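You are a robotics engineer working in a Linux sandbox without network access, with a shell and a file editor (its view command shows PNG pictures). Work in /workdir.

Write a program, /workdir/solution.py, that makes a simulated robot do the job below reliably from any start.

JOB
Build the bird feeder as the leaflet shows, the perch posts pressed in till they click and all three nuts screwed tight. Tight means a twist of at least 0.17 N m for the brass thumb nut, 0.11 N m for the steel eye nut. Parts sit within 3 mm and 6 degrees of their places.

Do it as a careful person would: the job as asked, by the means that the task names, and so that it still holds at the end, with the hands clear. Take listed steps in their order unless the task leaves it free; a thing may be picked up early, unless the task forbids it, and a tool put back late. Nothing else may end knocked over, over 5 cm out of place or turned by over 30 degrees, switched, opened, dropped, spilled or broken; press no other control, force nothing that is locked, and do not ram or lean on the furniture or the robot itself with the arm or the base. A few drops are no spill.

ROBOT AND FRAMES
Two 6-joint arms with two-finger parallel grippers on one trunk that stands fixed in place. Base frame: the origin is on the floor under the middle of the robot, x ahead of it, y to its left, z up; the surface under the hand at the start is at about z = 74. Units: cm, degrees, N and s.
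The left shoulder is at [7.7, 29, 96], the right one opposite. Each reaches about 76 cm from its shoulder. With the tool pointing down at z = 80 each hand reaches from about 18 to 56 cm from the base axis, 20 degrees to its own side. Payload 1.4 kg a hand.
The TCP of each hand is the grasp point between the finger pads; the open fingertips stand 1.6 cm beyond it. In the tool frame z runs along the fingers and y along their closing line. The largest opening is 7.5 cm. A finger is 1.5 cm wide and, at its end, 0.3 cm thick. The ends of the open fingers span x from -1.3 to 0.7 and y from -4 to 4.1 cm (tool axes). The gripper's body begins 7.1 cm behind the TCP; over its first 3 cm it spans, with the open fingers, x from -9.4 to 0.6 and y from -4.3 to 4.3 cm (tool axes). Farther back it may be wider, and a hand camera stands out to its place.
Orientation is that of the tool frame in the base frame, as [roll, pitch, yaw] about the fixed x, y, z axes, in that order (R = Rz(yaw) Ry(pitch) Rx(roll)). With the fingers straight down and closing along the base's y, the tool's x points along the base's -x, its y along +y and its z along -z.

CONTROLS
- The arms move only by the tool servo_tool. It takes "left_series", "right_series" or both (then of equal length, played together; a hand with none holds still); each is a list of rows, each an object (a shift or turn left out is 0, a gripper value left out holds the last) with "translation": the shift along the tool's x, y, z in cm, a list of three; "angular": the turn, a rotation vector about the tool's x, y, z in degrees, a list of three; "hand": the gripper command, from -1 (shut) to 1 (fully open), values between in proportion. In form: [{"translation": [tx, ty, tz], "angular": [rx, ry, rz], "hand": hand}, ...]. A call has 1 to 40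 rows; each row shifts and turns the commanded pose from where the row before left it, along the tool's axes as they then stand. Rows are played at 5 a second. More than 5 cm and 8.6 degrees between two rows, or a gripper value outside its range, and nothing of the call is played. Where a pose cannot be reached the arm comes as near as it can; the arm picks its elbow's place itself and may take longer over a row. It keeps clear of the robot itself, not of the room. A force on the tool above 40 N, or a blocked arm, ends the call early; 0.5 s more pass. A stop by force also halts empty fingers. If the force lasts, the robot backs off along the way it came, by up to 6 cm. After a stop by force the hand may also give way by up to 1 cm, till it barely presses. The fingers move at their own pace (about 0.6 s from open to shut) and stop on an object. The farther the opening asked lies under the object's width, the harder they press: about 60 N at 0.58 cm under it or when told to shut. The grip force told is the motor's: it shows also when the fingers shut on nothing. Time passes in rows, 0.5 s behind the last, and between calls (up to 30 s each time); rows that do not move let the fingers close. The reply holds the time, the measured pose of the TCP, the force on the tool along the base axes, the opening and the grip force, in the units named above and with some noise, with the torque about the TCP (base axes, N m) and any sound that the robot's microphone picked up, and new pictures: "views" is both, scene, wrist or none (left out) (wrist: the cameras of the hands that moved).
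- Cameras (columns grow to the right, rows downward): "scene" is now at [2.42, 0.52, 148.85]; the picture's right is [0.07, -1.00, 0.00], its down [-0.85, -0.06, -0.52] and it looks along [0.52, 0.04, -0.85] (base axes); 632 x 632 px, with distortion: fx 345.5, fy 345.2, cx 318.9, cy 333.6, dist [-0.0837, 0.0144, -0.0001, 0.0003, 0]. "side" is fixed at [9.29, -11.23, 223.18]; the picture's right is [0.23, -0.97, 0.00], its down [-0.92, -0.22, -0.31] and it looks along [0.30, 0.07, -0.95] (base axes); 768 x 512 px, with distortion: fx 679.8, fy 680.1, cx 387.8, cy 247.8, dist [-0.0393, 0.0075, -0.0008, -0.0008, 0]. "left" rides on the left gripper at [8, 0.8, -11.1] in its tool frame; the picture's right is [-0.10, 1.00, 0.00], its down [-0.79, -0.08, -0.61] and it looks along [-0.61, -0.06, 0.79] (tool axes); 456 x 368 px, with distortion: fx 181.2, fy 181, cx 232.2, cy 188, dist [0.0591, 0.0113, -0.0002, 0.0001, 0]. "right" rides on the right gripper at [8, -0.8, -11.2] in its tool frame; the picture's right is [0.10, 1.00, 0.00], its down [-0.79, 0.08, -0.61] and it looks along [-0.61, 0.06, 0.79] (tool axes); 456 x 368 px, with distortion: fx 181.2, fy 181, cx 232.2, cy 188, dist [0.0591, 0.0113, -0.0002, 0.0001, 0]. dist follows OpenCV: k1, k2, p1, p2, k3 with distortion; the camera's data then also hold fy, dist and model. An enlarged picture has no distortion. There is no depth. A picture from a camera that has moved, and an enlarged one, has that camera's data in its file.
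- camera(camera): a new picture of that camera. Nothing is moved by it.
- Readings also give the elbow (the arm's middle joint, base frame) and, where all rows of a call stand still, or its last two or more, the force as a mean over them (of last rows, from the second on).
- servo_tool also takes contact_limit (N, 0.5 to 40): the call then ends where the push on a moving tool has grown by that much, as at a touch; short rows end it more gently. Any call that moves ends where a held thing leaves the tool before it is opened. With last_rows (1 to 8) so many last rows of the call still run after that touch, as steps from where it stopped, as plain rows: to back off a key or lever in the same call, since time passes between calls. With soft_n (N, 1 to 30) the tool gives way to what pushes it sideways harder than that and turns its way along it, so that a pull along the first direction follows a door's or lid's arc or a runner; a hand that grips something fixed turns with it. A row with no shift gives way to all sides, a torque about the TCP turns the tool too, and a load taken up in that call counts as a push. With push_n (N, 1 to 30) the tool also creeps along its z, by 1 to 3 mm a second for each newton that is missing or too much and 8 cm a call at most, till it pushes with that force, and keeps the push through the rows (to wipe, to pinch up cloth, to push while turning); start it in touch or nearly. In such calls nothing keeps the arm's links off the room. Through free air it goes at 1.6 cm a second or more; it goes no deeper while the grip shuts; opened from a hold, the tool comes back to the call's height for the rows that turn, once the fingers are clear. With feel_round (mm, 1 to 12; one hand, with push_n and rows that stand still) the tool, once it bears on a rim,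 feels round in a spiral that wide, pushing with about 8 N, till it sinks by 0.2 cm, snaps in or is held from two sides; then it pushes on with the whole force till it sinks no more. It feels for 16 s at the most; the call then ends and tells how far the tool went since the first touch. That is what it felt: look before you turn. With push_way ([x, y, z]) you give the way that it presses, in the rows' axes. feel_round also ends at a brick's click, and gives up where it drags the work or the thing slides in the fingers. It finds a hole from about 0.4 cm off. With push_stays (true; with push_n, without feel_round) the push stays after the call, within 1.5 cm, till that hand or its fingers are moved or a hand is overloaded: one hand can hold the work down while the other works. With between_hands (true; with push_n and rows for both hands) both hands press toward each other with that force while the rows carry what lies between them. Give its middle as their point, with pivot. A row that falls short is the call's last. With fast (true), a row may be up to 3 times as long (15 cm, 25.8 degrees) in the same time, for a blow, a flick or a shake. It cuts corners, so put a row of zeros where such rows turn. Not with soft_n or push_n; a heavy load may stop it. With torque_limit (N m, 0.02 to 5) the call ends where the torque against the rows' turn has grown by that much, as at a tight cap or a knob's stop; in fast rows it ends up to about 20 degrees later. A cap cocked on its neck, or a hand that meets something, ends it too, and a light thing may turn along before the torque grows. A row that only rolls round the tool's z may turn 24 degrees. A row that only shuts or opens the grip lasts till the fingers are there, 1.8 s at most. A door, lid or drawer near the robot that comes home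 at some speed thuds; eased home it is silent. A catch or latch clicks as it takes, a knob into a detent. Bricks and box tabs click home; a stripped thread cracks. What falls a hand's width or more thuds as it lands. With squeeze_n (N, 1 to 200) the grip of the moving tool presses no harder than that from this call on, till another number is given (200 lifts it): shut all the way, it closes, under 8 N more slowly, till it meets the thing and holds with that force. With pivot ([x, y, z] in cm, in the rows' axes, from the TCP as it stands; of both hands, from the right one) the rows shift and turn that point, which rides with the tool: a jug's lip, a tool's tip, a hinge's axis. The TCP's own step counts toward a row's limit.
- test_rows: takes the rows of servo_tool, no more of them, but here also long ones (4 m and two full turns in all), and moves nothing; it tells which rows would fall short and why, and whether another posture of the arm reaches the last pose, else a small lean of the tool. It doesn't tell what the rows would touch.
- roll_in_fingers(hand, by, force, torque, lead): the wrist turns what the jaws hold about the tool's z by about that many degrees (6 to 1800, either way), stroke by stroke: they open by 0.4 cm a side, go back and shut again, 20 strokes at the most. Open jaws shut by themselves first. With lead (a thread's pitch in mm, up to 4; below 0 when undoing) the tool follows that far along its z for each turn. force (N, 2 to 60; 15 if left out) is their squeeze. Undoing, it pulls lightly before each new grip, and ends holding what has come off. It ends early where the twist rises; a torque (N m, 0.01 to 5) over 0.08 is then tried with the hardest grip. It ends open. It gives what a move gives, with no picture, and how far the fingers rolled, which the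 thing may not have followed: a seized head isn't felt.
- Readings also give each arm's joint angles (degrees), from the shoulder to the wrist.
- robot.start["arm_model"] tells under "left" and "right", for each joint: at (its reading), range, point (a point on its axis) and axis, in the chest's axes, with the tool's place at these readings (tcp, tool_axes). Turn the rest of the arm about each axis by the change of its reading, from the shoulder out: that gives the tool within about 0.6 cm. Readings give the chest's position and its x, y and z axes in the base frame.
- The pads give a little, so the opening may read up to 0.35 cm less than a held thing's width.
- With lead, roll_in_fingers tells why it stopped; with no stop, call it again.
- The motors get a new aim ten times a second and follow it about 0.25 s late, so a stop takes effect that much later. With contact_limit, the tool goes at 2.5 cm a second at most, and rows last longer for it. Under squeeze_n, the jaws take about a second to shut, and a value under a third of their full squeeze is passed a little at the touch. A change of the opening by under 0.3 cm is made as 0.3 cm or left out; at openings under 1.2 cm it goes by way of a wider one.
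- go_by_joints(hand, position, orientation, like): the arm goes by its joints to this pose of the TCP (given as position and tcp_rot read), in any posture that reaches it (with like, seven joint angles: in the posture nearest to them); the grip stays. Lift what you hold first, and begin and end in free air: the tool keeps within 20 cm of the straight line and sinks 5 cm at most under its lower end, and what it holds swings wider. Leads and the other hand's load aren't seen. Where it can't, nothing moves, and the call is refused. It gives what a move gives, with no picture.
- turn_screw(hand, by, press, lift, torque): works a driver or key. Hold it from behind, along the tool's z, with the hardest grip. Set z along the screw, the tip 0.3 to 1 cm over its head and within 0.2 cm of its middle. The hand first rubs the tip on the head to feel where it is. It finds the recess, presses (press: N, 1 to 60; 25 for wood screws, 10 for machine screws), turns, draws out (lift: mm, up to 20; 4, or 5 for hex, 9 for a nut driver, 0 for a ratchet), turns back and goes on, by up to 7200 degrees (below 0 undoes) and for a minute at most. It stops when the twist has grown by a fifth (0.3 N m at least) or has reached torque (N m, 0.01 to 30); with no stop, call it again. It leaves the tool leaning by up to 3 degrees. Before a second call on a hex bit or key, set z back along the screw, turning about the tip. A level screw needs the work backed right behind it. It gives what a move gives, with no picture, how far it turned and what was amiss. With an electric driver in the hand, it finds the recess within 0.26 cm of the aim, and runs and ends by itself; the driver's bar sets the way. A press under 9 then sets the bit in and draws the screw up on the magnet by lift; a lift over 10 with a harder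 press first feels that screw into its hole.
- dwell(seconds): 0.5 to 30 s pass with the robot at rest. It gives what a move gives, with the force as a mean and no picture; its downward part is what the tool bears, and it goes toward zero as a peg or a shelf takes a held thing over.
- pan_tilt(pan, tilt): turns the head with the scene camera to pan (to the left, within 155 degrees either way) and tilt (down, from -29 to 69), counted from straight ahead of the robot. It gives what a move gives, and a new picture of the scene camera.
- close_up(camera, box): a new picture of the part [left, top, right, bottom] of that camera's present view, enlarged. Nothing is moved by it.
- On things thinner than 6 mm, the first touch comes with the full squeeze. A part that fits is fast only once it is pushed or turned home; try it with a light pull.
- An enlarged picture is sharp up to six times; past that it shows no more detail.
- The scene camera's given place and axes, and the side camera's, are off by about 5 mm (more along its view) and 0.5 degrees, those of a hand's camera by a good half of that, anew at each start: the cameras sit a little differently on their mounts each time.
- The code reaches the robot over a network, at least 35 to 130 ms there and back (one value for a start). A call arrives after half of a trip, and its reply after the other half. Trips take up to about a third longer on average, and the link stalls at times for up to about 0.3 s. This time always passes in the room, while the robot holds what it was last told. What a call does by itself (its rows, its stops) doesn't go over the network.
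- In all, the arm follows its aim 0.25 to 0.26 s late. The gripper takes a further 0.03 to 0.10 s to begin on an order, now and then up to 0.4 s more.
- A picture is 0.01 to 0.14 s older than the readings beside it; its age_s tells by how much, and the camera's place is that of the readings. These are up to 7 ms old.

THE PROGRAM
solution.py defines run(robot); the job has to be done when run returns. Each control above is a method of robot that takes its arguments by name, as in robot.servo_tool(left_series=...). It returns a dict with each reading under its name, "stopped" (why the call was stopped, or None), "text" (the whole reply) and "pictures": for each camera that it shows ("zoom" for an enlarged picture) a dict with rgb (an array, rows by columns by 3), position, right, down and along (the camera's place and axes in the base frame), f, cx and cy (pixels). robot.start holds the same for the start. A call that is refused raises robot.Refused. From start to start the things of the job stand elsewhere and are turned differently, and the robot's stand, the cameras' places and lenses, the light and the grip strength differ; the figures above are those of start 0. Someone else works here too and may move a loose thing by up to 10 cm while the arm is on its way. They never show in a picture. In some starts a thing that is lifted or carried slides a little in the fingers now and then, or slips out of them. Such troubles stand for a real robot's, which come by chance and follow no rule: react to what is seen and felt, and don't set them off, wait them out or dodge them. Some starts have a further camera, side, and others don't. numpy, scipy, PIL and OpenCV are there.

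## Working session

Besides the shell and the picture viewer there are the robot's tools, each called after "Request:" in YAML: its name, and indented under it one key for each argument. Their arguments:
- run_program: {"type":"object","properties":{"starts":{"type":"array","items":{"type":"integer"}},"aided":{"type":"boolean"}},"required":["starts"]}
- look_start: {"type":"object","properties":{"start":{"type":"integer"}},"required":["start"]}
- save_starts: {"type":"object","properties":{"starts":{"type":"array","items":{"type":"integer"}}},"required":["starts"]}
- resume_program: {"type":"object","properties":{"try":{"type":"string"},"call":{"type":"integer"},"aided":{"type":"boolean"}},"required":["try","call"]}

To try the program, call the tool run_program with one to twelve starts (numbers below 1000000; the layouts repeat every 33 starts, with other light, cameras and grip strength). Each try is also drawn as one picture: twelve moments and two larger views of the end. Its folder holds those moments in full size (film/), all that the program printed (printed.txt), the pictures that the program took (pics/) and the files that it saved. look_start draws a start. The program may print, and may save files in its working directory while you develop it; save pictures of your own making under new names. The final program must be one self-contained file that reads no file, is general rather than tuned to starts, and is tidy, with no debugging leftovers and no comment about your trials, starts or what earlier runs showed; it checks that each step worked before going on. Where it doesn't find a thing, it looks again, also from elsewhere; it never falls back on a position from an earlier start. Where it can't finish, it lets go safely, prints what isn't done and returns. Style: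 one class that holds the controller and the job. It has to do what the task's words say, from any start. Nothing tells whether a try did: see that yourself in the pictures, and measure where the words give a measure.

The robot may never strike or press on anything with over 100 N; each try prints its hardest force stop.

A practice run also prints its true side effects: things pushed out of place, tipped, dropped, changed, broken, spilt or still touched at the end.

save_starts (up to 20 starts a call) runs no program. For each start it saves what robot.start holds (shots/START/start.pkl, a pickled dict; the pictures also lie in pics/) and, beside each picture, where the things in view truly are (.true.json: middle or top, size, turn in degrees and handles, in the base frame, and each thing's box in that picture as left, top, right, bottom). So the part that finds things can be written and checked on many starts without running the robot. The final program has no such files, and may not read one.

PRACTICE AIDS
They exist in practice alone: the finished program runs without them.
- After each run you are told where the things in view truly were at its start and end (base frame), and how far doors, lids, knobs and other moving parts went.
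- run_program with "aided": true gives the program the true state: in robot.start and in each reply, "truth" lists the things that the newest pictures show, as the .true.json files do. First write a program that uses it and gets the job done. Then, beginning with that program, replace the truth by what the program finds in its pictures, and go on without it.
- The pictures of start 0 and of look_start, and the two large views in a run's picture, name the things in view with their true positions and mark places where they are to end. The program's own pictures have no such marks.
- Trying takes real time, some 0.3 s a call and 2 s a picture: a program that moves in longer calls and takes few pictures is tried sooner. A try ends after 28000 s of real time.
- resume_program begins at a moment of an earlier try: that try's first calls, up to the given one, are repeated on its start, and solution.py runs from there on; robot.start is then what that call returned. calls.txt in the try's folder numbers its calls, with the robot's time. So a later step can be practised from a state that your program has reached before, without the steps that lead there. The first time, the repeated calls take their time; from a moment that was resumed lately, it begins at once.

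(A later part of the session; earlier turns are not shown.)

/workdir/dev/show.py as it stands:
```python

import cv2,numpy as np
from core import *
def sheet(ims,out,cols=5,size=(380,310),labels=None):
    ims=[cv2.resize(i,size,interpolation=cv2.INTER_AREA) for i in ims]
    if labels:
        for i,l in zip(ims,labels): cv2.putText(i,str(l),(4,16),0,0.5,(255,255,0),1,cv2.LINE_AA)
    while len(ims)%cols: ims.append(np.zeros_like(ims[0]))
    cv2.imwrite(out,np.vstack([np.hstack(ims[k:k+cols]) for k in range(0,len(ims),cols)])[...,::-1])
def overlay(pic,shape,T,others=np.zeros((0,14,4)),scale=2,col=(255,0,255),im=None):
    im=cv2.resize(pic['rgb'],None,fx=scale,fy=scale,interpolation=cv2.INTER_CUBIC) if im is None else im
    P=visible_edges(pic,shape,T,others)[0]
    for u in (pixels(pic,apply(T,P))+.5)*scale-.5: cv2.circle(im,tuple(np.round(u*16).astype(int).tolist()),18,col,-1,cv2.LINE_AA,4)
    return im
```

```bash
cd /workdir && cat src/35_search.py | sed -n 95,268p; cat tools/seg.sh; grep -n "setback" runs/048_start81/printed.txt | cut -c1-150; grep -n "setback" runs/048_start74/printed.txt | cut -c1-150
```

```text
        far, turned = apart(A, B)
        return far > 0.8 or turned > 20

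    def slots(self, name):
        """Free places in the rack or holder where a thing may stand."""
        if name == 'rack':
            return [self.pose(n) @ inv(SLOTS['end'][0]) for n in self.things if kind(n) == 'end']
        stand = STANDS.get(kind(name))
        places = [self.pose(stand) @ T for T in SLOTS[kind(name)]] if stand in self.things else []
        return [T for T in places if not self.taken(name, T)]

    def taken(self, name, T):
        """Whether a known thing already is where another would be at T."""
        middle = apply(T, self.shape(name)['middle'])
        for other in [n for n in self.things if kind(n) != 'rod' and n != name]:
            planes = moved_solids(self.pose(other), self.shape(other)['solids'], 0.25 * (other not in HOLLOW))
            if np.linalg.norm(apply(self.pose(other), self.shape(other)['middle']) - middle) < 1.5 or (planes @ [*middle, 1]).max(1).min() < 0:
                return True
        return False

    def settle_in_stands(self):
        """Ties what stands in a slot to its rack or holder."""
        for name in self.things:
            stand = STANDS.get(kind(name))
            if stand in self.things and self.parent[name] is None:
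                for slot in SLOTS[kind(name)]:
                    T = self.nearest_alike(name, self.pose(stand) @ slot, self.pose(name))
                    far, turned = apart(T, self.pose(name))
                    if far < 1.5 and turned < 10:
                        self.loosen(name, spread((0, 0, 0.3), 1))
                        self.attach(name, stand)
                        self.measure(name, stand, inv(self.pose(stand)) @ T, spread((0.15, 0.15, 0.03), 1.5))

    def nearest_alike(self, name, T, near):
        """Of the poses in which a thing looks as it does at T, the one nearest to another."""
        R = T[:3, :3].T @ near[:3, :3]
        yaw = heading((R[0, 0] + R[1, 1], R[1, 0] - R[0, 1]))
        span = self.shape(name)['headings']
        return T @ turn(2, yaw if kind(name) in ROUND else span * round(yaw / span))

    def confirm(self, name, camera, poses, place, yaw, needed):
        """Takes a close look at some poses that a thing may have, and enters the best if it fits.  A part that
        was lost may also lie askew, or on the floor."""
        shape = self.shape(name)
        picture = self.zoom(camera, apply(poses[0], shape['corners']), 1.5)
        if picture is None:
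            return False
        poses = [self.nearest_alike(name, T, self.value[name]) for T in poses] if name in self.home else poses
        trials = [(T, ()) for T in poses] + [(T, (0.5, 7)) for T in poses if name in self.value and kind(name) in PLACES]
        fits = [self.fit(picture, name, T, level_spread(T, shape['middle'], place, yaw, *askew)) for T, askew in trials]
        scores = [f['score'] + 0.15 * (f['colour'] - 0.6) - 0.3 * (1 - f['part']) ** 2 - 0.05 * bool(askew) for f, (_, askew) in zip(fits, trials)]
        found, (T, askew) = fits[np.argmax(scores)], trials[np.argmax(scores)]
        self.note('confirm', name, np.round(scores, 2), 'needs %.2f colour %.2f part %.2f' % (needed, found['colour'], found['part']))
        needed = max(needed, 0.55 if name == 'holder' else 0.38) + 0.06 * min(self.times_missed(name, T), 2) * (kind(name) in FASTENED)
        if max(scores) < needed or found['part'] < 0.25 or found['colour'] < 0.15 - 0.09 * (found['score'] > 0.65) \
                or self.taken(name, self.pose(self.eye(camera)) @ found['pose']) \
                or (kind(name) in FASTENED and np.hypot(T[0, 3] - 6, abs(T[1, 3]) - 30) > 80):
            return False
        on_floor = kind(name) in PLACES and self.over_floor(name, T)
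        self.enter(name, T, level_spread(T, shape['middle'], 2, 15, *((0.5, 7) if on_floor else askew)))
        self.things.append(name)
        self.accept(picture, name, found)
        if on_floor:
            self.attach(name, 'floor')
        self.settle_in_stands()
        for k, u in enumerate((7.4, -7.4) if name == 'floor' and 'rod 1' not in self.things else ()):
            self.things.append(f'rod {k + 1}')
            self.seated(f'rod {k + 1}', shift(u, 0, 0), spread((0.02, 0.02, 0.03), 0.05))
        return True

    def over_floor(self, name, T):
        return 'floor' in self.things and (np.abs(apply(inv(self.pose('floor')) @ T, self.shape(name)['middle'])) < [15, 9.5, 99]).all()

    def seated(self, name, place, play):
        self.seat[name] = place
        self.enter(name, place, play, 'floor')

    def survey(self):
        """One sharp picture of the whole work area from the head."""
        tiles = [self.zoom('scene', box(x, y, (TABLE,))) for x in ((16, 46), (46, 88)) for y in ((-58, -20), (-20, 20), (20, 58))]
        return mosaic(self.zoom('scene', np.vstack([AREA, [[92, 0, 102]]])), tiles)

    def forget(self, name):
        self.things.remove(name)
        self.mirages.append((kind(name), apply(self.pose(name), self.shape(name)['middle'])))
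        self.seat.pop(name, None)
        self.fast.discard(name)
        self.enter(name, self.pose(name), spread(1, 1))

    def take_stock(self):
        """Parks the arms, checks from the head that things are where they were, and looks for the others.
        The fitted parts are not judged while a fallen one may cover them."""
        for hand in SIDE:
            self.park(hand)
        picture = self.survey()
        covered = self.lost(THINGS) or any(self.parent[n] == 'floor' for n in self.loose_parts())
        for name in [n for n in self.things if kind(n) not in ('rod', 'leaflet') and self.parent[n] not in SIDE and not (covered and n in self.seat)]:
            if name in HOLLOW:
                self.follow(name)
            elif self.refit(picture, name) is False and self.inspect('scene', name) is False:
                self.forget(name)
            elif self.unseated(name):
                del self.seat[name]
        self.search_thoroughly(picture, THINGS)
        self.note('survey', picture)

    def unseated(self, name):
        """Whether a fitted part has been seen to leave its place."""
        return name in self.seat and kind(name) not in FASTENED and np.hypot(*(self.value[name] - self.seat[name])[:2, 3]) > 0.9

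    def lost(self, names):
        return [n for n in names if n in self.value and n not in self.things and 'floor' in self.things]

    def search_thoroughly(self, picture, names):
        """Searches for things as they are laid out, and for those that were lost also as they may have fallen:
        straight into their places, on the table, or on the floor.  Clear finds go before doubtful ones."""
        for name in [n for n in self.lost(names) if kind(n) in PLACES and kind(n) not in NUTS]:
            for T in self.pose('floor') @ np.array(self.free_places(name)):
                if np.linalg.norm((T - self.pose(name))[:2, 3]) < 2 and name not in self.things:
                    self.confirm(name, picture['camera'], [self.nearest_alike(name, T, self.pose(name))], 0.4, 3, 0.55)
        for least in (0.68, 0):
            self.search(picture, self.lost(names) if least else names, least)
            for on_floor in (False, True):
                self.search(picture, self.lost(names), least, True, on_floor)

    def table_points(self):
        """Points just over the bare table, and which of them the head cannot see well."""
        P = box(range(17, 82, 2), range(-54, 55, 2), (TABLE + 0.7,))
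        for name in [n for n in self.things if self.parent[n] is None]:
            P = P[gaps_between(P[:, None, :2], self.footprint(name, self.pose(name))[:, 0]) > 0.7]
        view = inv(self.pose('scene'))
        solids = [moved_solids(view @ self.pose(n), self.shape(n)['solids'], 0.4) for n in self.things if self.parent[n] not in SIDE]
        return P, hidden(apply(view, P), np.concatenate(solids + [moved_solids(view, PLATE_SOLID, 1.0)]))

    def viewpoints(self, points):
        """Postures for a look with a hand's camera, as (hand, joint readings, which of some points it sees)."""
        obstacles, found = self.obstacles(), []
        for hand, s in SIDE.items():
            T = np.array([shift(6, 30 * s, z) @ turn(2, -s * swing) @ shift(out) @ turn(1, 180 - lean) @ turn(2, roll)
                          for z, swing, out, lean, roll in itertools.product(
                              (96, 104), range(-30, 81, 15), (24, 34, 44, 54, 62), (0, 25, 50), (0, 70, -70))])
            T = T[joint_room(self.angles_for(hand, T)) > 5]
            for tool in T[np.minimum(*self.clearances(hand, T, 7.5, obstacles)) > 2.5] if not self.held(hand) else []:
                view = inv(tool @ self.value[hand + ' eye'])
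                P = apply(view, points)
                seen = (np.abs(P[:, 0]) < 0.9 * P[:, 2]) & (np.abs(P[:, 1] + 0.25 * P[:, 2]) < 0.55 * P[:, 2])
                seen &= np.linalg.norm(P, axis=1) < 40
                if seen.any():
                    solids = [moved_solids(view, np.array([o[2] for o in obstacles]), 0.3), moved_solids(view @ tool, gripper_solids(7.5), 0.3)]
                    seen[seen] = ~hidden(P[seen], np.concatenate(solids))
                    found.append((hand, self.angles_for(hand, tool), seen))
        return found

    def hunt(self, names):
        """Looks for one of some things: from the head, then with the hands, first where the head cannot see."""
        self.take_stock()
        points, blind = self.table_points()
        worth, views = np.where(blind, 1, 0.03), []
        for _ in range(14):
            if any(n in self.things for n in names):
                return
            views = views or self.viewpoints(points)
            hand, q, seen = max(views, key=lambda view: worth[view[2]].sum())
            self.park(OTHER[hand])
            self.go(hand, q, 7.5)
            self.look_around(hand)
            best = points[seen & (worth >= 0.5 * worth[seen].max())]
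            for side in (best[best[:, 1] <= np.median(best[:, 1])], best[best[:, 1] > np.median(best[:, 1])]):
                picture = self.zoom(hand, side, 4)
                if picture is not None:
                    self.search_thoroughly(picture, THINGS)
                    self.note('hunted', picture)
            worth[seen] *= 0.01
        raise Trouble(f'no {kind(names[0])} is to be seen')
#!/bin/bash
# seg.sh RUN FROMCALL TOCALL [f] : compact log; f = with fits
awk -v a=$2 -v b=$3 -v f=$4 '{ if ($1 ~ /^#[0-9]+$/) n=substr($1,2)+0; else if ($1=="SNAP") n=$2+0; if (n<a || n>b) next;
 if ($1 ~ /^\[/) { if (f!="") { nm=$3; k=4; if ($4 !~ /^s[0-9]/) {nm=nm $4; k=5}; printf "%s%s:%s/%s/%s/%s ", $1, substr($2,1,1), nm, substr($k,2), substr($(k+3),6), substr($NF,4) } }
 else if ($1=="off") printf " %s", substr($0,7); else printf "\n%s ", $0 }' runs/$1/out.txt | sed 's/  */ /g' | cut -c1-${W:-200}
echo
```

View /workdir/runs/048_start74/survey1170.jpg

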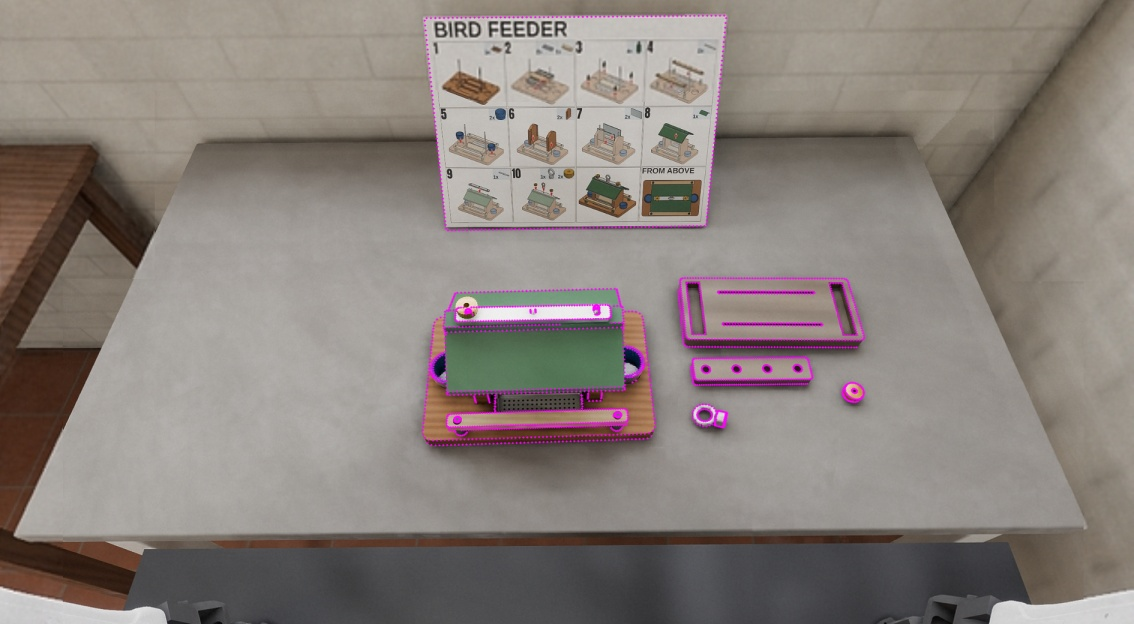

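```bash
cd /workdir && W=220 tools/seg.sh 048_start74 1140 1200 | head -90; grep -n "setback" runs/048_start74/out.txt | cut -c1-150;  grep -n "setback" runs/048_start81/out.txt | cut -c1-150
```

```text
#1149 1390s swung None 104 -104 [0.5, 0.7, 0.3] [0.0, -0.06, 0.02] 2.33 off [-0.06 0.09 0.51]
#1152 1392s pulled 0.05 [-1.0, 0.1, -2.9] 
#1153 1393s pulled 0.2 [0.0, -0.2, -4.2] 
#1154 1394s pulled 0.39 [-0.3, 0.7, -4.7] 
#1155 1395s pulled 0.62 [0.8, -0.5, -4.1] 
#1156 1396s SETBACK a part slipped out of the fingers [('install', 3091), ('carry_out', 2444), ('deliver', 2451), ('fit_in', 2597), ('start_nut', 2717), ('swing', 2685), ('play', 48), ('play', 1321)] 
SNAP 1156 setback t=1396 wall 2873 cpu 182 {'servo_tool': 1932, 'pan_tilt': 2, 'close_up': 686, 'go_by_joints': 41} 
missing ['thumb 1'] 
#1170 1408s MOVE thumb 2 right fit cost 3.1 w2.5 tilt 15 slant 0 to [42.22 -2.84 90.11] grasp at [-0.21 -0.36 2.13] 
#1179 1423s before closing [0.04 0.04 0.06 0. 0. 0. ] [0.1, -0.1, -0.4] 
#1180 1425s closed 2.39 2.46 
#1182 1426s hub 0.6751198097526739 0.39940277837670946 
#1183 1426s in hand [ 0.04 -0. 0.04 0.36 0.09 -0.09] 
#1184 1426s carry thumb 2 zmax 96 off [0.03 0.12 0.89] off [0.15 0.13 0.38]

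337:SNAP 369 setback t=474 wall 771 cpu 68 {'servo_tool': 457, 'pan_tilt': 2, 'close_up': 204, 'go_by_joints': 16}
1142:SNAP 909 setback t=1097 wall 2048 cpu 138 {'servo_tool': 1284, 'pan_tilt': 2, 'close_up': 560, 'go_by_joints': 34}
1161:SNAP 938 setback t=1121 wall 2092 cpu 142 {'servo_tool': 1306, 'pan_tilt': 2, 'close_up': 576, 'go_by_joints': 35}
1203:SNAP 972 setback t=1158 wall 2171 cpu 151 {'servo_tool': 1357, 'pan_tilt': 2, 'close_up': 594, 'go_by_joints': 36}
1229:SNAP 984 setback t=1168 wall 2204 cpu 155 {'servo_tool': 1374, 'pan_tilt': 2, 'close_up': 605, 'go_by_joints': 36}
1437:SNAP 1156 setback t=1396 wall 2873 cpu 182 {'servo_tool': 1932, 'pan_tilt': 2, 'close_up': 686, 'go_by_joints': 41}
1698:SNAP 1398 setback t=1732 wall 3531 cpu 215 {'servo_tool': 2430, 'pan_tilt': 2, 'close_up': 797, 'go_by_joints': 58}
1763:SNAP 1497 setback t=1896 wall 3778 cpu 238 {'servo_tool': 2584, 'pan_tilt': 2, 'close_up': 854, 'go_by_joints': 72}
1828:SNAP 1596 setback t=2059 wall 4001 cpu 262 {'servo_tool': 2715, 'pan_tilt': 2, 'close_up': 910, 'go_by_joints': 84}
1893:SNAP 1696 setback t=2226 wall 4197 cpu 285 {'servo_tool': 2828, 'pan_tilt': 2, 'close_up': 960, 'go_by_joints': 96}
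1957:SNAP 1794 setback t=2384 wall 4409 cpu 305 {'servo_tool': 2957, 'pan_tilt': 2, 'close_up': 1010, 'go_by_joints': 108}
2021:SNAP 1892 setback t=2548 wall 4589 cpu 327 {'servo_tool': 3057, 'pan_tilt': 2, 'close_up': 1059, 'go_by_joints': 118}
2085:SNAP 1991 setback t=2713 wall 4773 cpu 350 {'servo_tool': 3159, 'pan_tilt': 2, 'close_up': 1109, 'go_by_joints': 128}
2149:SNAP 2089 setback t=2877 wall 4960 cpu 373 {'servo_tool': 3265, 'pan_tilt': 2, 'close_up': 1158, 'go_by_joints': 138}
2174:    self.note('setback', trouble)
2177:    elif w[0]=='setback': print('#%d %.0fs SETBACK'%(s.robot.n,s.robot.t),w[1],[(f.name,f.lineno) for f in traceback.extract_tb(w[1].__traceback_
147:SNAP 158 setback t=191 wall 328 cpu 36 {'servo_tool': 151, 'pan_tilt': 3, 'close_up': 114, 'go_by_joints': 6}
259:SNAP 265 setback t=311 wall 546 cpu 46 {'servo_tool': 302, 'pan_tilt': 3, 'close_up': 167, 'go_by_joints': 7}
384:SNAP 385 setback t=453 wall 781 cpu 57 {'servo_tool': 472, 'pan_tilt': 3, 'close_up': 218, 'go_by_joints': 8}
435:SNAP 422 setback t=497 wall 867 cpu 62 {'servo_tool': 527, 'pan_tilt': 3, 'close_up': 242, 'go_by_joints': 8}
558:SNAP 539 setback t=637 wall 1147 cpu 72 {'servo_tool': 736, 'pan_tilt': 3, 'close_up': 302, 'go_by_joints': 9}
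671:SNAP 641 setback t=754 wall 1393 cpu 80 {'servo_tool': 921, 'pan_tilt': 3, 'close_up': 355, 'go_by_joints': 9}
798:SNAP 768 setback t=901 wall 1661 cpu 90 {'servo_tool': 1125, 'pan_tilt': 3, 'close_up': 407, 'go_by_joints': 10}
830:SNAP 786 setback t=918 wall 1697 cpu 94 {'servo_tool': 1146, 'pan_tilt': 3, 'close_up': 419, 'go_by_joints': 10}
855:    self.note('setback', trouble)
858:    elif w[0]=='setback': print('#%d %.0fs SETBACK'%(s.robot.n,s.robot.t),w[1],[(f.name,f.lineno) for f in traceback.extract_tb(w[1].__traceback__
```

```bash
cd /workdir && grep -n "probed\|^move\|setback" runs/048_start81/out.txt | cut -c1-200 | tail -70; grep -n "def holds_fast" -A22 src/50_move.py; grep -n "def leave_in" -A14 src/50_move.py; grep -n "def placing_costs" -A22 src/45_choose.py; grep -n "def deliver" -A22 src/*.py
```

```text
74:#87 97s probed 0.56 [-1.1, 0.3, -0.1] [-0.01, 0.01, -0.03]
107:#116 126s probed 0.66 [2.2, -0.6, -1.5] [0.01, 0.06, 0.04]
147:SNAP 158 setback t=191 wall 328 cpu 36 {'servo_tool': 151, 'pan_tilt': 3, 'close_up': 114, 'go_by_joints': 6}
192:#195 236s probed 0.52 [1.6, 0.3, 0.8] [0.07, -0.05, 0.03]
203:#204 246s probed 0.22 [-3.9, 1.6, 4.8] [0.11, -0.08, 0.05]
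210:#212 253s probed 0.16 [-2.7, -0.1, 4.4] [0.08, -0.04, 0.06]
217:#220 263s probed 0.26 [-3.9, 2.8, 5.7] [0.2, -0.09, -0.06]
224:#228 274s probed 0.24 [-1.4, 3.1, 6.8] [0.21, -0.1, 0.06]
231:#236 281s probed 0.18 [-0.5, 1.0, 3.8] [0.11, -0.06, 0.0]
238:#244 291s probed 0.22 [-4.5, 1.1, 4.3] [0.1, -0.06, 0.01]
246:#253 302s probed 0.3 [-2.3, 1.9, 5.5] [0.14, -0.09, -0.06]
254:#262 310s probed 0.3 [-1.9, 1.5, 6.3] [0.13, -0.09, 0.06]
259:SNAP 265 setback t=311 wall 546 cpu 46 {'servo_tool': 302, 'pan_tilt': 3, 'close_up': 167, 'go_by_joints': 7}
319:#316 378s probed 0.6 [-4.4, 0.3, 1.6] [0.13, -0.02, -0.01]
330:#326 389s probed 0.13 [-0.6, 1.0, 5.0] [0.14, -0.09, 0.04]
337:#334 396s probed 0.17 [-1.4, 1.1, 3.7] [0.12, -0.03, -0.06]
344:#342 406s probed 0.24 [-4.5, 2.3, 6.4] [0.22, -0.07, 0.08]
351:#350 417s probed 0.21 [-4.5, 1.9, 6.6] [0.2, -0.09, 0.01]
358:#358 424s probed 0.18 [-2.8, 1.8, 4.7] [0.16, -0.04, -0.03]
365:#366 434s probed 0.19 [-2.7, 3.6, 5.1] [0.2, -0.08, 0.04]
372:#374 445s probed 0.17 [-2.6, 0.9, 4.4] [0.13, -0.01, -0.08]
379:#382 452s probed 0.22 [-1.3, 4.4, 5.6] [0.22, -0.13, -0.22]
384:SNAP 385 setback t=453 wall 781 cpu 57 {'servo_tool': 472, 'pan_tilt': 3, 'close_up': 218, 'go_by_joints': 8}
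430:#419 496s probed 0.5 [-5.2, 1.0, 7.6] [0.6, -0.18, 0.14]
435:SNAP 422 setback t=497 wall 867 cpu 62 {'servo_tool': 527, 'pan_tilt': 3, 'close_up': 242, 'go_by_joints': 8}
493:#472 564s probed 0.52 [1.9, 0.1, 1.3] [0.1, -0.03, -0.01]
504:#482 575s probed 0.25 [-4.3, 2.1, 5.7] [0.15, -0.08, 0.04]
511:#489 581s probed 0.22 [-2.1, 2.4, 4.1] [0.1, -0.09, 0.06]
518:#496 591s probed 0.25 [-4.4, 0.9, 5.5] [0.17, -0.05, 0.14]
525:#504 601s probed 0.25 [-0.1, 1.5, 5.2] [0.14, -0.02, 0.0]
532:#512 609s probed 0.18 [-1.6, 0.6, 5.0] [0.17, -0.07, 0.08]
539:#520 619s probed 0.24 [-4.3, 0.5, 5.3] [0.1, -0.06, 0.41]
546:#528 629s probed 0.31 [-1.8, 0.6, 3.7] [0.1, -0.02, 0.0]
553:#536 636s probed 0.27 [-2.2, 1.2, 3.9] [0.13, -0.02, 0.1]
558:SNAP 539 setback t=637 wall 1147 cpu 72 {'servo_tool': 736, 'pan_tilt': 3, 'close_up': 302, 'go_by_joints': 9}
602:#571 678s probed 0.5 [-1.0, 0.8, 3.9] [0.16, -0.04, 0.02]
609:#578 687s probed 0.54 [-2.0, 0.1, 2.2] [0.09, -0.04, -0.05]
621:#589 696s probed 0.2 [-2.1, 2.3, 6.5] [0.12, -0.1, 0.06]
628:#597 706s probed 0.23 [-2.4, 0.1, 4.4] [0.14, -0.02, 0.0]
635:#605 717s probed 0.27 [-2.4, 0.9, 4.2] [0.08, -0.07, 0.04]
643:#613 724s probed 0.28 [-3.2, 1.9, 6.9] [0.1, -0.08, 0.05]
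650:#621 734s probed 0.36 [0.3, 2.0, 4.8] [0.31, -0.04, -0.13]
658:#629 744s probed 0.31 [-0.7, 1.0, 4.5] [0.17, -0.08, -0.14]
666:#638 753s probed 0.27 [0.2, 2.8, 6.4] [0.2, -0.09, 0.1]
671:SNAP 641 setback t=754 wall 1393 cpu 80 {'servo_tool': 921, 'pan_tilt': 3, 'close_up': 355, 'go_by_joints': 9}
733:#699 826s probed 0.47 [-5.2, 0.9, 4.4] [0.13, -0.03, 0.03]
742:#708 836s probed 0.49 [-2.7, -0.8, 3.1] [0.11, -0.04, -0.03]
749:#716 843s probed 0.37 [-2.0, -0.2, 4.2] [0.14, -0.04, 0.05]
757:#724 854s probed 0.37 [-2.1, 1.0, 5.2] [0.17, 0.01, -0.07]
765:#733 865s probed 0.23 [-3.2, 1.7, 5.4] [0.13, -0.04, 0.0]
772:#741 872s probed 0.22 [-1.7, 1.8, 3.8] [0.12, -0.03, 0.11]
779:#749 883s probed 0.14 [-1.2, 1.9, 4.9] [0.14, -0.03, 0.09]
786:#757 893s probed 0.19 [-2.8, 2.0, 4.6] [0.18, -0.06, -0.07]
793:#765 900s probed 0.21 [-7.1, 1.5, 8.3] [0.25, -0.08, -0.13]
798:SNAP 768 setback t=901 wall 1661 cpu 90 {'servo_tool': 1125, 'pan_tilt': 3, 'close_up': 407, 'go_by_joints': 10}
830:SNAP 786 setback t=918 wall 1697 cpu 94 {'servo_tool': 1146, 'pan_tilt': 3, 'close_up': 419, 'go_by_joints': 10}
855:    self.note('setback', trouble)
858:    elif w[0]=='setback': print('#%d %.0fs SETBACK'%(s.robot.n,s.robot.t),w[1],[(f.name,f.lineno) for f in traceback.extract_tb(w[1].__traceback__)[1:]] if isinstance(w[1],Trouble) else traceback.
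214:    def holds_fast(self, hand):
215-        """Tries with a light pull whether what a hand holds is fast."""
216-        start, low = self.command[hand], self.pose(hand)[2, 3]
217-        for _ in range(6):
218-            self.slide(hand, 0.25 * UP, 0.13)
219-            self.note('pulled', round(self.pose(hand)[2, 3] - low, 2), self.reply[hand + '_force'])
220-            if self.reply[hand + '_force'][2] < -6:
221-                self.play({hand: straight(self.command[hand], start, 0.3)})
222-                return True
223-            if self.pose(hand)[2, 3] > low + 0.6:
224-                break
225-        return False
226-
227-    def leave_in(self, hand, place):
228-        """Lets go of a part that holds fast at its place; a post or nut then only needs fastening."""
229-        name = self.held(hand)
230-        if kind(name) not in FASTENED:
231-            return self.let_go(hand, 'floor')
232-        height = np.clip(self.offsets(name, place)[1][0], 0, PLACES[kind(name)].rises[0] - 0.2)
233-        self.seat[name] = place = shift(*place[:3, 3]) @ turn(2, heading((inv(self.pose('floor')) @ self.pose(name))[:2, 0]))
234-        self.enter(name, shift(0, 0, height) @ self.followed(name, place), spread((0.04, 0.04, 0.1), (0.4, 0.4, 4)), 'floor')
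235-        return self.grip(hand, WRENCH[kind(name)][0] if kind(name) in NUTS else 3.0)
236-
227:    def leave_in(self, hand, place):
228-        """Lets go of a part that holds fast at its place; a post or nut then only needs fastening."""
229-        name = self.held(hand)
230-        if kind(name) not in FASTENED:
231-            return self.let_go(hand, 'floor')
232-        height = np.clip(self.offsets(name, place)[1][0], 0, PLACES[kind(name)].rises[0] - 0.2)
233-        self.seat[name] = place = shift(*place[:3, 3]) @ turn(2, heading((inv(self.pose('floor')) @ self.pose(name))[:2, 0]))
234-        self.enter(name, shift(0, 0, height) @ self.followed(name, place), spread((0.04, 0.04, 0.1), (0.4, 0.4, 4)), 'floor')
235-        return self.grip(hand, WRENCH[kind(name)][0] if kind(name) in NUTS else 3.0)
236-
237-    def take_hold(self, hand, name, grasp, slant, square):
238-        """Tells the filter that the fingers have shut on a thing, which centres and mostly squares it."""
239-        self.attach(name, hand)
240-        A, pitch = adjoint(grasp), (1 if kind(name) == 'thumb' else 5) + slant
241-        self.loosen(name, A @ spread((0.05 + slant / 60, 0.5, 0.04 + slant / 100), (5 + slant, pitch / 6, 8 + slant)) @ A.T)
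73:    def placing_costs(self, name):
74-        """For each hand, the least cost of putting a part into the feeder, however it has to lie for that."""
75-        goal = self.fitting_goal(name)
76-        G, widths, costs = grasps(name, [goal['plane']] + [ground_under(rests(name)[0], 0)] * (kind(name) not in ('eye', 'post')))
77-        return {hand: (self.cheapest(costs, [self.leaving(name, hand, G, widths, goal)]) or [np.inf])[0] for hand in SIDE}
78-
79-    def best_move(self, name, source, goal, slant=False, limit=np.inf):
80-        """The best way to take a part from a pose to a goal, or None.  The goal keeps what holds for all
81-        sources of one attitude."""
82-        attitude = tuple(np.round(source[2], 1))
83-        if attitude not in goal:
84-            G, widths, costs = grasps(name, [bed_of(name, source), goal['plane']])
85-            costs = costs + 0.5 * self.setbacks * self.rng.random(len(G))
86-            goal[attitude] = G, widths, costs, [self.leaving(name, hand, G, widths, goal) for hand in SIDE if len(G)]
87-        G, widths, costs, ends = goal[attitude]
88-        best = None
89-        for end in ends:
90-            usable = np.flatnonzero(costs + end['cost'].min(1) < limit)
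91-            if not len(usable):
92-                continue
93-            T, openings, extra = self.approaches(name, source, G[usable], widths[usable], slant)
94-            start = self.stances(end['hand'], T, openings, end['obstacles'] + self.solids_at(name, source), (0, 1.5, 4), extra)
95-            some = some_rows(end, usable)
src/50_move.py:313:    def deliver(self, name, goal):
src/50_move.py-314-        hand = self.carrier(name)
src/50_move.py-315-        target = self.destination(hand, itertools.chain([goal], self.makeshifts(name, [goal])))
src/50_move.py-316-        if target is None:
src/50_move.py-317-            raise Trouble(f'{name} sits badly in the fingers')
src/50_move.py-318-        (self.fit_in if goal['fits'] else self.put_down)(hand, target)
```

```bash
cd /workdir && W=330 tools/seg.sh 048_start81 160 268 | head -50; W=200 tools/seg.sh 048_start74 984 1157 | grep -v "^#[0-9]* [0-9]*s pulled" | tail -32;  W=200 tools/seg.sh 048_start74 984 1157 | grep "pulled" | awk '{printf "%s %s %s | ", $1,$4,$7}'; sed -n 55,94p src/35_search.py
```

```text
#173 202s confirm pan 2 [0.29 0.78 0.43 0.78 0.26 0.73 0.38 0.73] needs 0.68 colour 0.72 part 1.00 
missing [] 
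#173 202s MOVE pan 2 left fit cost 3.8 w4.0 tilt 35 slant 0 to [55.87 8.84 74.99] grasp at [-5.05 0. 2.73] 
#181 217s before closing [ 0.12 -0.03 0.04 0.01 0. -0. ] [-0.7, -0.4, 0.8] 
#182 218s closed 3.93 3.96 
#184 219s in hand [-0.06 -0.01 -0.13 -0.27 -0.5 0.27] 
#185 219s carry pan 2 RRT off [ 0.08 -0.01 1.01 0.08 -0.08 1.02] off [ 0.06 0.03 0.18 0.06 -0.05 0.23]
#195 236s probed 0.52 [1.6, 0.3, 0.8] [0.07, -0.05, 0.03] off [-0.09 0.04 0.55 -0.1 -0.06 0.14] off [-0.03 0.04 1.09 -0.03 0.04 1.05] off [ 0.23 -0.02 0.43 0.23 -0.09 0.62] off [ 0.34 -0.06 0.36 0.34 -0.13 0.65]
#204 246s probed 0.22 [-3.9, 1.6, 4.8] [0.11, -0.08, 0.05] off [-0.2 -0.06 1.01 -0.2 0.02 0.96] off [-0.04 -0.04 0.48 -0.04 0. 0.55] off [0.11 0.01 0.43 0.11 0.03 0.71]
#212 253s probed 0.16 [-2.7, -0.1, 4.4] [0.08, -0.04, 0.06] off [ 0.11 -0.06 0.95 0.11 0.03 0.84] off [ 0.22 -0.06 0.52 0.21 0.01 0.6 ] off [ 0.25 -0.04 0.39 0.25 0.02 0.55]
#220 263s probed 0.26 [-3.9, 2.8, 5.7] [0.2, -0.09, -0.06] off [-0.15 0.14 1.02 -0.15 0.07 0.98] off [ 0.06 0.09 0.51 0.06 -0.06 0.67] off [ 0.14 0.04 0.37 0.14 -0.11 0.61]
#228 274s probed 0.24 [-1.4, 3.1, 6.8] [0.21, -0.1, 0.06] off [-0.05 -0.01 0.93 -0.05 -0.1 0.88] off [-0.03 0.06 0.55 -0.03 -0.02 0.52] off [ 0.12 -0.01 0.46 0.11 -0.13 0.63]
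#236 281s probed 0.18 [-0.5, 1.0, 3.8] [0.11, -0.06, 0.0] off [0.02 0.13 0.93 0.02 0.11 0.87] off [0.05 0.11 0.51 0.05 0.04 0.53] off [0.15 0.1 0.44 0.15 0.01 0.58]
#244 291s probed 0.22 [-4.5, 1.1, 4.3] [0.1, -0.06, 0.01] off [-0.17 -0.05 1.12 -0.17 0.11 1.09] off [-0.11 -0.07 0.41 -0.11 0.08 0.46] off [-0.01 -0.1 0.37 -0.01 0.03 0.49] off [ 0.09 -0.09 0.26 0.08 -0.01 0.6 ]
#253 302s probed 0.3 [-2.3, 1.9, 5.5] [0.14, -0.09, -0.06] off [ 0.17 -0.16 1.1 0.17 -0.07 1. ] off [ 0.24 -0.12 0.43 0.24 -0.07 0.54] off [ 0.3 -0.13 0.36 0.3 -0.08 0.54] off [ 0.44 -0.04 0.27 0.44 -0.01 0.59]
#262 310s probed 0.3 [-1.9, 1.5, 6.3] [0.13, -0.09, 0.06] 
#265 311s SETBACK pan 2 does not go in [('install', 3091), ('carry_out', 2444), ('deliver', 2451), ('fit_in', 2601), ('lead_in', 2564)] 
SNAP 265 setback t=311 wall 546 cpu 46 {'servo_tool': 302, 'pan_tilt': 3, 'close_up': 167, 'go_by_joints': 7} 
#266 313s pulled 0.16 [2.3, -0.2, 0.4] 
#267 314s pulled 0.32 [1.4, 0.0, -1.3] 
#268 315s pulled 0.55 [2.4, -0.5, -1.1] 

#1003 1191s MOVE thumb 1 right table cost 11.3 w2.5 tilt 15 slant 0 to [ 27. -30. 75.38] grasp at [ 0.01 0.02 -0.47] 
#1012 1212s before closing [ 0.04 -0. 0.01 0. 0. -0. ] [0.2, 0.0, 0.1] 
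#1013 1214s closed 2.38 2.46 
#1015 1216s hub 0.7831903519007357 0.5221497250905475 
#1016 1216s in hand [ 0.02 -0.01 -0.04 0.01 -0.29 -0. ] 
#1016 1216s carry thumb 1 zmax 80 
#1021 1225s put [ 0.02 -0.03 -0.01 0.01 -0. -0. ] [-1.1, -0.3, 15.0] 
#1025 1229s MOVE thumb 1 right RELAY cost 5.0 w2.5 slant 0 grasp [-0. -0.17 0.98 -0. -0.11 -0.47] 
#1033 1238s before closing [-0.05 -0.05 0.06 0. -0. 0. ] [0.6, -0.3, 0.4] 
#1034 1240s closed 2.36 2.46 
#1036 1241s hub 0.7901426409633588 0.5112918615835863 
#1037 1241s in hand [ 0.09 -0.01 -0.04 -0.05 0.17 -0. ] 
#1037 1241s relay 10.3 2.46 [[ 0.31 0.95 0.09] 
#1037 1241s carry thumb 1 zmax 100 
#1047 1258s before closing [-0.11 0.03 -0.03 -0. 0.01 0. ] [-0.6, 0.4, 0.0] 
#1048 1261s closed 2.38 2.46 
#1052 1270s hub 0.6621963023874675 0.49512327781755144 
#1053 1270s in hand [ 0.03 -0. 0.06 0.12 0.11 -0.02] 
#1054 1270s carry thumb 1 zmax 100 off [-0.1 -0.04 0.95] off [0.06 0.08 0.61]
#1071 1290s swung None 105 -105 [-0.2, 0.3, -0.1] [-0.02, 0.09, 0.05] 2.35 off [-0.15 0.28 0.33]
#1080 1302s swung None -105 104 [3.7, -2.8, 0.5] [-0.03, 0.0, -0.01] 2.34 off [-0.09 0.06 0.79] off [0.02 0.04 0.52]
#1091 1315s swung None 105 -105 [-2.0, 0.8, 0.2] [-0.03, -0.07, 0.04] 2.33 off [-0.07 0.2 0.48]
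#1099 1327s swung None -105 104 [-3.8, 2.3, -4.6] [-0.09, -0.06, -0.06] 2.34 off [-0. -0.08 0.98] off [-0.1 0.05 0.59]
#1110 1340s swung None 105 -104 [-2.5, 0.8, 0.5] [0.01, -0.01, 0.01] 2.33 off [-0.05 0.18 0.56]
#1118 1352s swung None -105 104 [2.4, -1.0, 0.5] [-0.11, 0.04, -0.01] 2.33 off [-0.18 -0.16 1.07] off [-0.22 -0.15 0.91]
#1129 1365s swung None 105 -105 [-2.7, -0.1, -0.5] [-0.07, -0.1, 0.02] 2.33 off [-0.03 0.13 0.49]
#1138 1377s swung None -105 105 [-2.7, 2.2, 0.2] [-0.01, 0.01, -0.05] 2.33 off [-0.09 -0.09 1.05] off [-0.18 -0.03 0.45]
#1149 1390s swung None 104 -104 [0.5, 0.7, 0.3] [0.0, -0.06, 0.02] 2.33 off [-0.06 0.09 0.51]
#1156 1396s SETBACK a part slipped out of the fingers [('install', 3091), ('carry_out', 2444), ('deliver', 2451), ('fit_in', 2597), ('start_nut', 2717), ('swing', 2685), ('play', 48), ('play', 1321)] 
SNAP 1156 setback t=1396 wall 2873 cpu 182 {'servo_tool': 1932, 'pan_tilt': 2, 'close_up': 686, 'go_by_joints': 41} 
missing ['thumb 1'] 

#1074 0.03 -0.2] | #1075 0.09 -2.7] | #1076 0.14 -4.4] | #1077 0.3 -4.3] | #1078 0.39 -4.8] | #1079 0.72 -6.0] | #1094 0.05 -0.5] | #1095 0.17 -3.4] | #1096 0.32 -4.9] | #1097 0.54 -5.4] | #1098 0.67 -5.1] | #1113 0.05 -0.4] | #1114 0.13 -4.2] | #1115 0.26 -3.9] | #1116 0.47 -5.4] | #1117 0.63 -4.9] | #1132 0.03 1.1] | #1133 0.08 -3.1] | #1134 0.21 -4.4] | #1135 0.37 -4.7] | #1136 0.58 -4.2] | #1137 0.73 -5.0] | #1152 0.05 -2.9] | #1153 0.2 -4.2] | #1154 0.39 -4.7] | #1155 0.62 -4.1] |         blot(in_area, picture, apply(inv(view), apply(self.pose('floor'), SHAPES['floor']['corners']) if on_floor else area), 1)
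        likes, matches = {}, {}
        for name in [n for n in names if n not in self.things]:
            shape, colour = self.shape(name), self.shape(name)['colour']
            if colour not in likes:
                likes[colour] = likeness(relative, colour) * (striking if colour in ('steel', 'paper') else 1)
            beds = ['floor'] + [n for n in self.seat if kind(n) != 'rod' and (
                (kind(n) == 'pan' and colour != 'steel') or self.fit(picture, n)['score'] < 0.5)] if on_floor else []
            like, free = likes[colour], self.unexplained(picture, [n for n in self.things if n not in beds])
            places = [T for T in self.slots(name) if name == 'rack' or
                      sample(like, pixels(picture, apply(inv(view) @ T, shape['edges'][None, :, :3]))).mean() > 0.1]
            if any(self.confirm(name, camera, [T], 0.25, 1.5, max(least, 0.4)) for T in places) or (kind(name) == 'pane' and not any_way_up):
                continue
            ways = rests(name)[:None if any_way_up or kind(name) == 'post' else 1]
            if on_floor:
                ways = [shift(0, 0, SHAPES['floor']['size'][2]) @ T for T in ways]
            elif kind(name) == 'end' and not any_way_up:
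                ways = [shift(0, 0, HOLLOW['rack']) @ T for T in ways]
            keys = []
            for size, window in patches(free & (in_area > 0) & (like > 0.4), 3)[:10]:
                scale = picture['f'] / apply(inv(view), ground(picture, view, (window[:2] + window[2:]) / 2, TABLE))[2]
                if size > 0.05 * np.prod(np.sort(shape['size'])[1:]) * scale ** 2:
                    key = (kind(name),) + tuple(window)
                    if key not in matches:
                        matches[key] = match_shape(picture, view, shape, ways, window, like, free)
                    keys += [key] if matches[key] and matches[key][0][0] > 0.45 else []
            for key in sorted(keys, key=lambda key: 0.2 * self.times_missed(name, matches[key][0][1]) - matches[key][0][0])[:3]:
                poses, best = [], matches[key][0][0]
                for score, T in matches.pop(key):
                    if score > best - 0.15 and all(self.differ(T, other) for other in poses):
                        poses.append(T)
                matches[key] = []
                if self.confirm(name, camera, poses[:4], 0.25 + 0.02 * shape['size'].max(), 4, max(least, 0.66 - 0.3 * best)):
                    break

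    def times_missed(self, name, T):
        """How often a thing of this kind has turned out not to be near a pose."""
        return sum(sort == kind(name) and np.linalg.norm(middle - apply(T, self.shape(name)['middle'])) < 3 for sort, middle in self.mirages)

    def differ(self, A, B):
```

```bash
cd /workdir && grep -n "PLACES = " -A16 src/*.py; grep -n "    def play" -A32 src/30_class.py; cat tools/pics.py | head -30
```

```text
src/27_grips.py:40:PLACES = dict(wedge=fitting([shift(0, 0, 0.97)], 0.8, [0.73], 5.7),
src/27_grips.py-41-              pan=fitting([shift(0, v, 0.97) for v in (4.9, -4.9)], 0.8, [0.73], 5.7),
src/27_grips.py-42-              post=fitting([shift(u, v, 0.97) for u in (10, -10) for v in (8.2, -8.2)], 0.78, [0.73]),
src/27_grips.py-43-              rail=fitting([shift(0, v, 3.74) for v in (8.2, -8.2)], 0, [1.28], 10),
src/27_grips.py-44-              cup=fitting([shift(u, 0, 0.97) for u in (11.8, -11.8)], 0.8, [0.73]),
src/27_grips.py-45-              end=fitting([turn(2, a) @ shift(-7.4, 0, 0.97) for a in (0, 180)], 1.4, [15.93, 0.73], 0, 4.4),
src/27_grips.py-46-              pane=fitting([shift(0, v, 3.97) for v in (3.39, -3.39)], 1.4, [8.0], 6.9),
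src/27_grips.py-47-              roof=fitting([shift(0, 0, 9.77)], 4.45, [3.43], 7.4), bar=fitting([shift(0, 0, 15.27)], 0, [1.63], 7.4),
src/27_grips.py-48-              thumb=fitting([shift(u, 0, 16.06) for u in (7.4, -7.4)], 0.3, [0.84]), eye=fitting([shift(0, 0, 16.06)], 0, [0.8]))
src/27_grips.py-49-
src/27_grips.py-50-
src/27_grips.py-51-def alike(name):
src/27_grips.py-52-    """The turns that leave a thing looking the same."""
src/27_grips.py-53-    return turn(2, np.arange(0, 360, 15 if kind(name) in ROUND else SHAPES[kind(name)]['headings']))
src/27_grips.py-54-
src/27_grips.py-55-
src/27_grips.py-56-def grasps(name, planes, pads=PAD):
273:    def play(self, ways, opening=None, **options):
274-        """Plays commanded poses, a list for each hand; gives why it stopped, or None."""
275-        count = max(len(way) for way in ways.values())
276-        for first in range(0, count, 40):
277-            series, lines = {}, {}
278-            for h, way in ways.items():
279-                lines[h] = [self.command[h]] + (list(way) + [way[-1]] * count)[first:min(first + 40, count)]
280-                series[h + '_series'] = rows(lines[h][0], lines[h][1:])
281-                if opening is not None:
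282-                    series[h + '_series'][0]['hand'] = float(np.clip(opening / 3.75 - 1, -1, 1))
283-                    self.gap[h] = opening or self.gap[h]
284-            reply = self.call('servo_tool', **series, **options)
285-            trouble = reply['stopped'] or (OUT_OF_REACH in reply['text'] and OUT_OF_REACH)
286-            for h, line in lines.items():
287-                if not trouble:
288-                    self.command[h] = line[-1]
289-                elif 'lies on the row' in reply['text']:
290-                    self.command[h] = nearest_on(line, self.reading[h])
291-                else:
292-                    self.command[h] = self.reading[h]
293-            self.adrift.update(ways if trouble else ())
294-            for h in filter(self.held, ways):
295-                if 'left the tool' in str(trouble) or self.width[h] < min(0.4 * self.pinch[h], 0.5):
296-                    self.forget(self.held(h))
297-                    raise Trouble('a part slipped out of the fingers')
298-            if trouble:
299-                return trouble
300-        return None
301-
302-    def held(self, hand):
303-        return next((n for n in self.things if self.parent[n] == hand), None)
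304-
305-    def carrier(self, name):
#!/usr/bin/env python3
"""pics.py [RUN] k1 k2 ... | a-b  -> tmp/a.jpg of the fit overlays"""
import sys,glob,os,cv2; sys.path.insert(0,'/workdir/dev')
from show import sheet
a=sys.argv[1:]; d=sorted(glob.glob('/workdir/runs/*_start*'))[-1]
if '_' in a[0]: d='/workdir/runs/'+a.pop(0)
fs=sorted(glob.glob(d+'/f0*.jpg')+glob.glob(d+'/f1*.jpg')+glob.glob(d+'/f2*.jpg')); out=[]
for x in a:
    lo,hi=(map(int,x.split('-')) if '-' in x else (int(x),int(x)))
    out+=[f for f in fs if lo<=int(f[-8:-4])<=hi] or [f for f in fs if int(f[-8:-4])<=lo][-1:]
n=len(out); cols=1 if n==1 else 2 if n<=4 else 3 if n<=9 else 4 if n<=16 else 5
w={1:800,2:600,3:450,4:360,5:300}[cols]
if os.path.exists('/workdir/tmp/a.jpg'): os.remove('/workdir/tmp/a.jpg')
sheet([cv2.imread(f)[...,::-1] for f in out],'/workdir/tmp/a.jpg',cols,(w,int(w*.8)),[f[-8:-4] for f in out])
```

```bash
cd /workdir && python3 tools/pics.py 048_start81 195-199 316-320 472-476 && W=330 tools/seg.sh 048_start81 268 800 | grep "probed 0.[456]" | cut -c1-130; grep -n "def fitting" -A6 src/27_grips.py
```

```text
#316 378s probed 0.6 [-4.4, 0.3, 1.6] [0.13, -0.02, -0.01] off [-0.04 0.03 0.49 -0.05 -0. 0.12] off [0.01 0.03 1.11 0.01 0.05 1.1 
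#419 496s probed 0.5 [-5.2, 1.0, 7.6] [0.6, -0.18, 0.14] 
#472 564s probed 0.52 [1.9, 0.1, 1.3] [0.1, -0.03, -0.01] off [-0.13 0.06 0.48 -0.13 0.03 0.15] off [-0.01 0.05 1.1 -0.01 0.03 1.0
#571 678s probed 0.5 [-1.0, 0.8, 3.9] [0.16, -0.04, 0.02] off [ 0.06 -0.04 1.06 0.06 0.02 1.07] off [0.01 0.07 0.26 0.01 0.11 0.28
#578 687s probed 0.54 [-2.0, 0.1, 2.2] [0.09, -0.04, -0.05] off [-0.05 0.08 0.48 -0.06 0.1 0.14] off [-0.16 0.07 1.08 -0.16 0.05 1
#699 826s probed 0.47 [-5.2, 0.9, 4.4] [0.13, -0.03, 0.03] off [-0.08 0.05 1.02 -0.08 0.1 0.97] off [ 0. -0. 0.27 0. 0.04 0.24] of
#708 836s probed 0.49 [-2.7, -0.8, 3.1] [0.11, -0.04, -0.03] off [0.03 0.08 1.14 0.03 0.02 1.09] off [ 0.07 0.03 0.33 0.07 -0.06 0
33:def fitting(poses, keep_above, rises, x=0.0, y=0.0):
34-    return Fitting(poses, keep_above, rises, np.unique([(x, y, 0), (-x, -y, 0)], axis=0))
35-
36-
37-# For each kind, in the leaflet's order: its places on the floor, the height on the part that fingers must stay above there,
38-# the heights above the place at which it meets a hole, rod or groove, and its points that meet them.
39-Fitting = collections.namedtuple('Fitting', 'poses keep_above rises feet')
```

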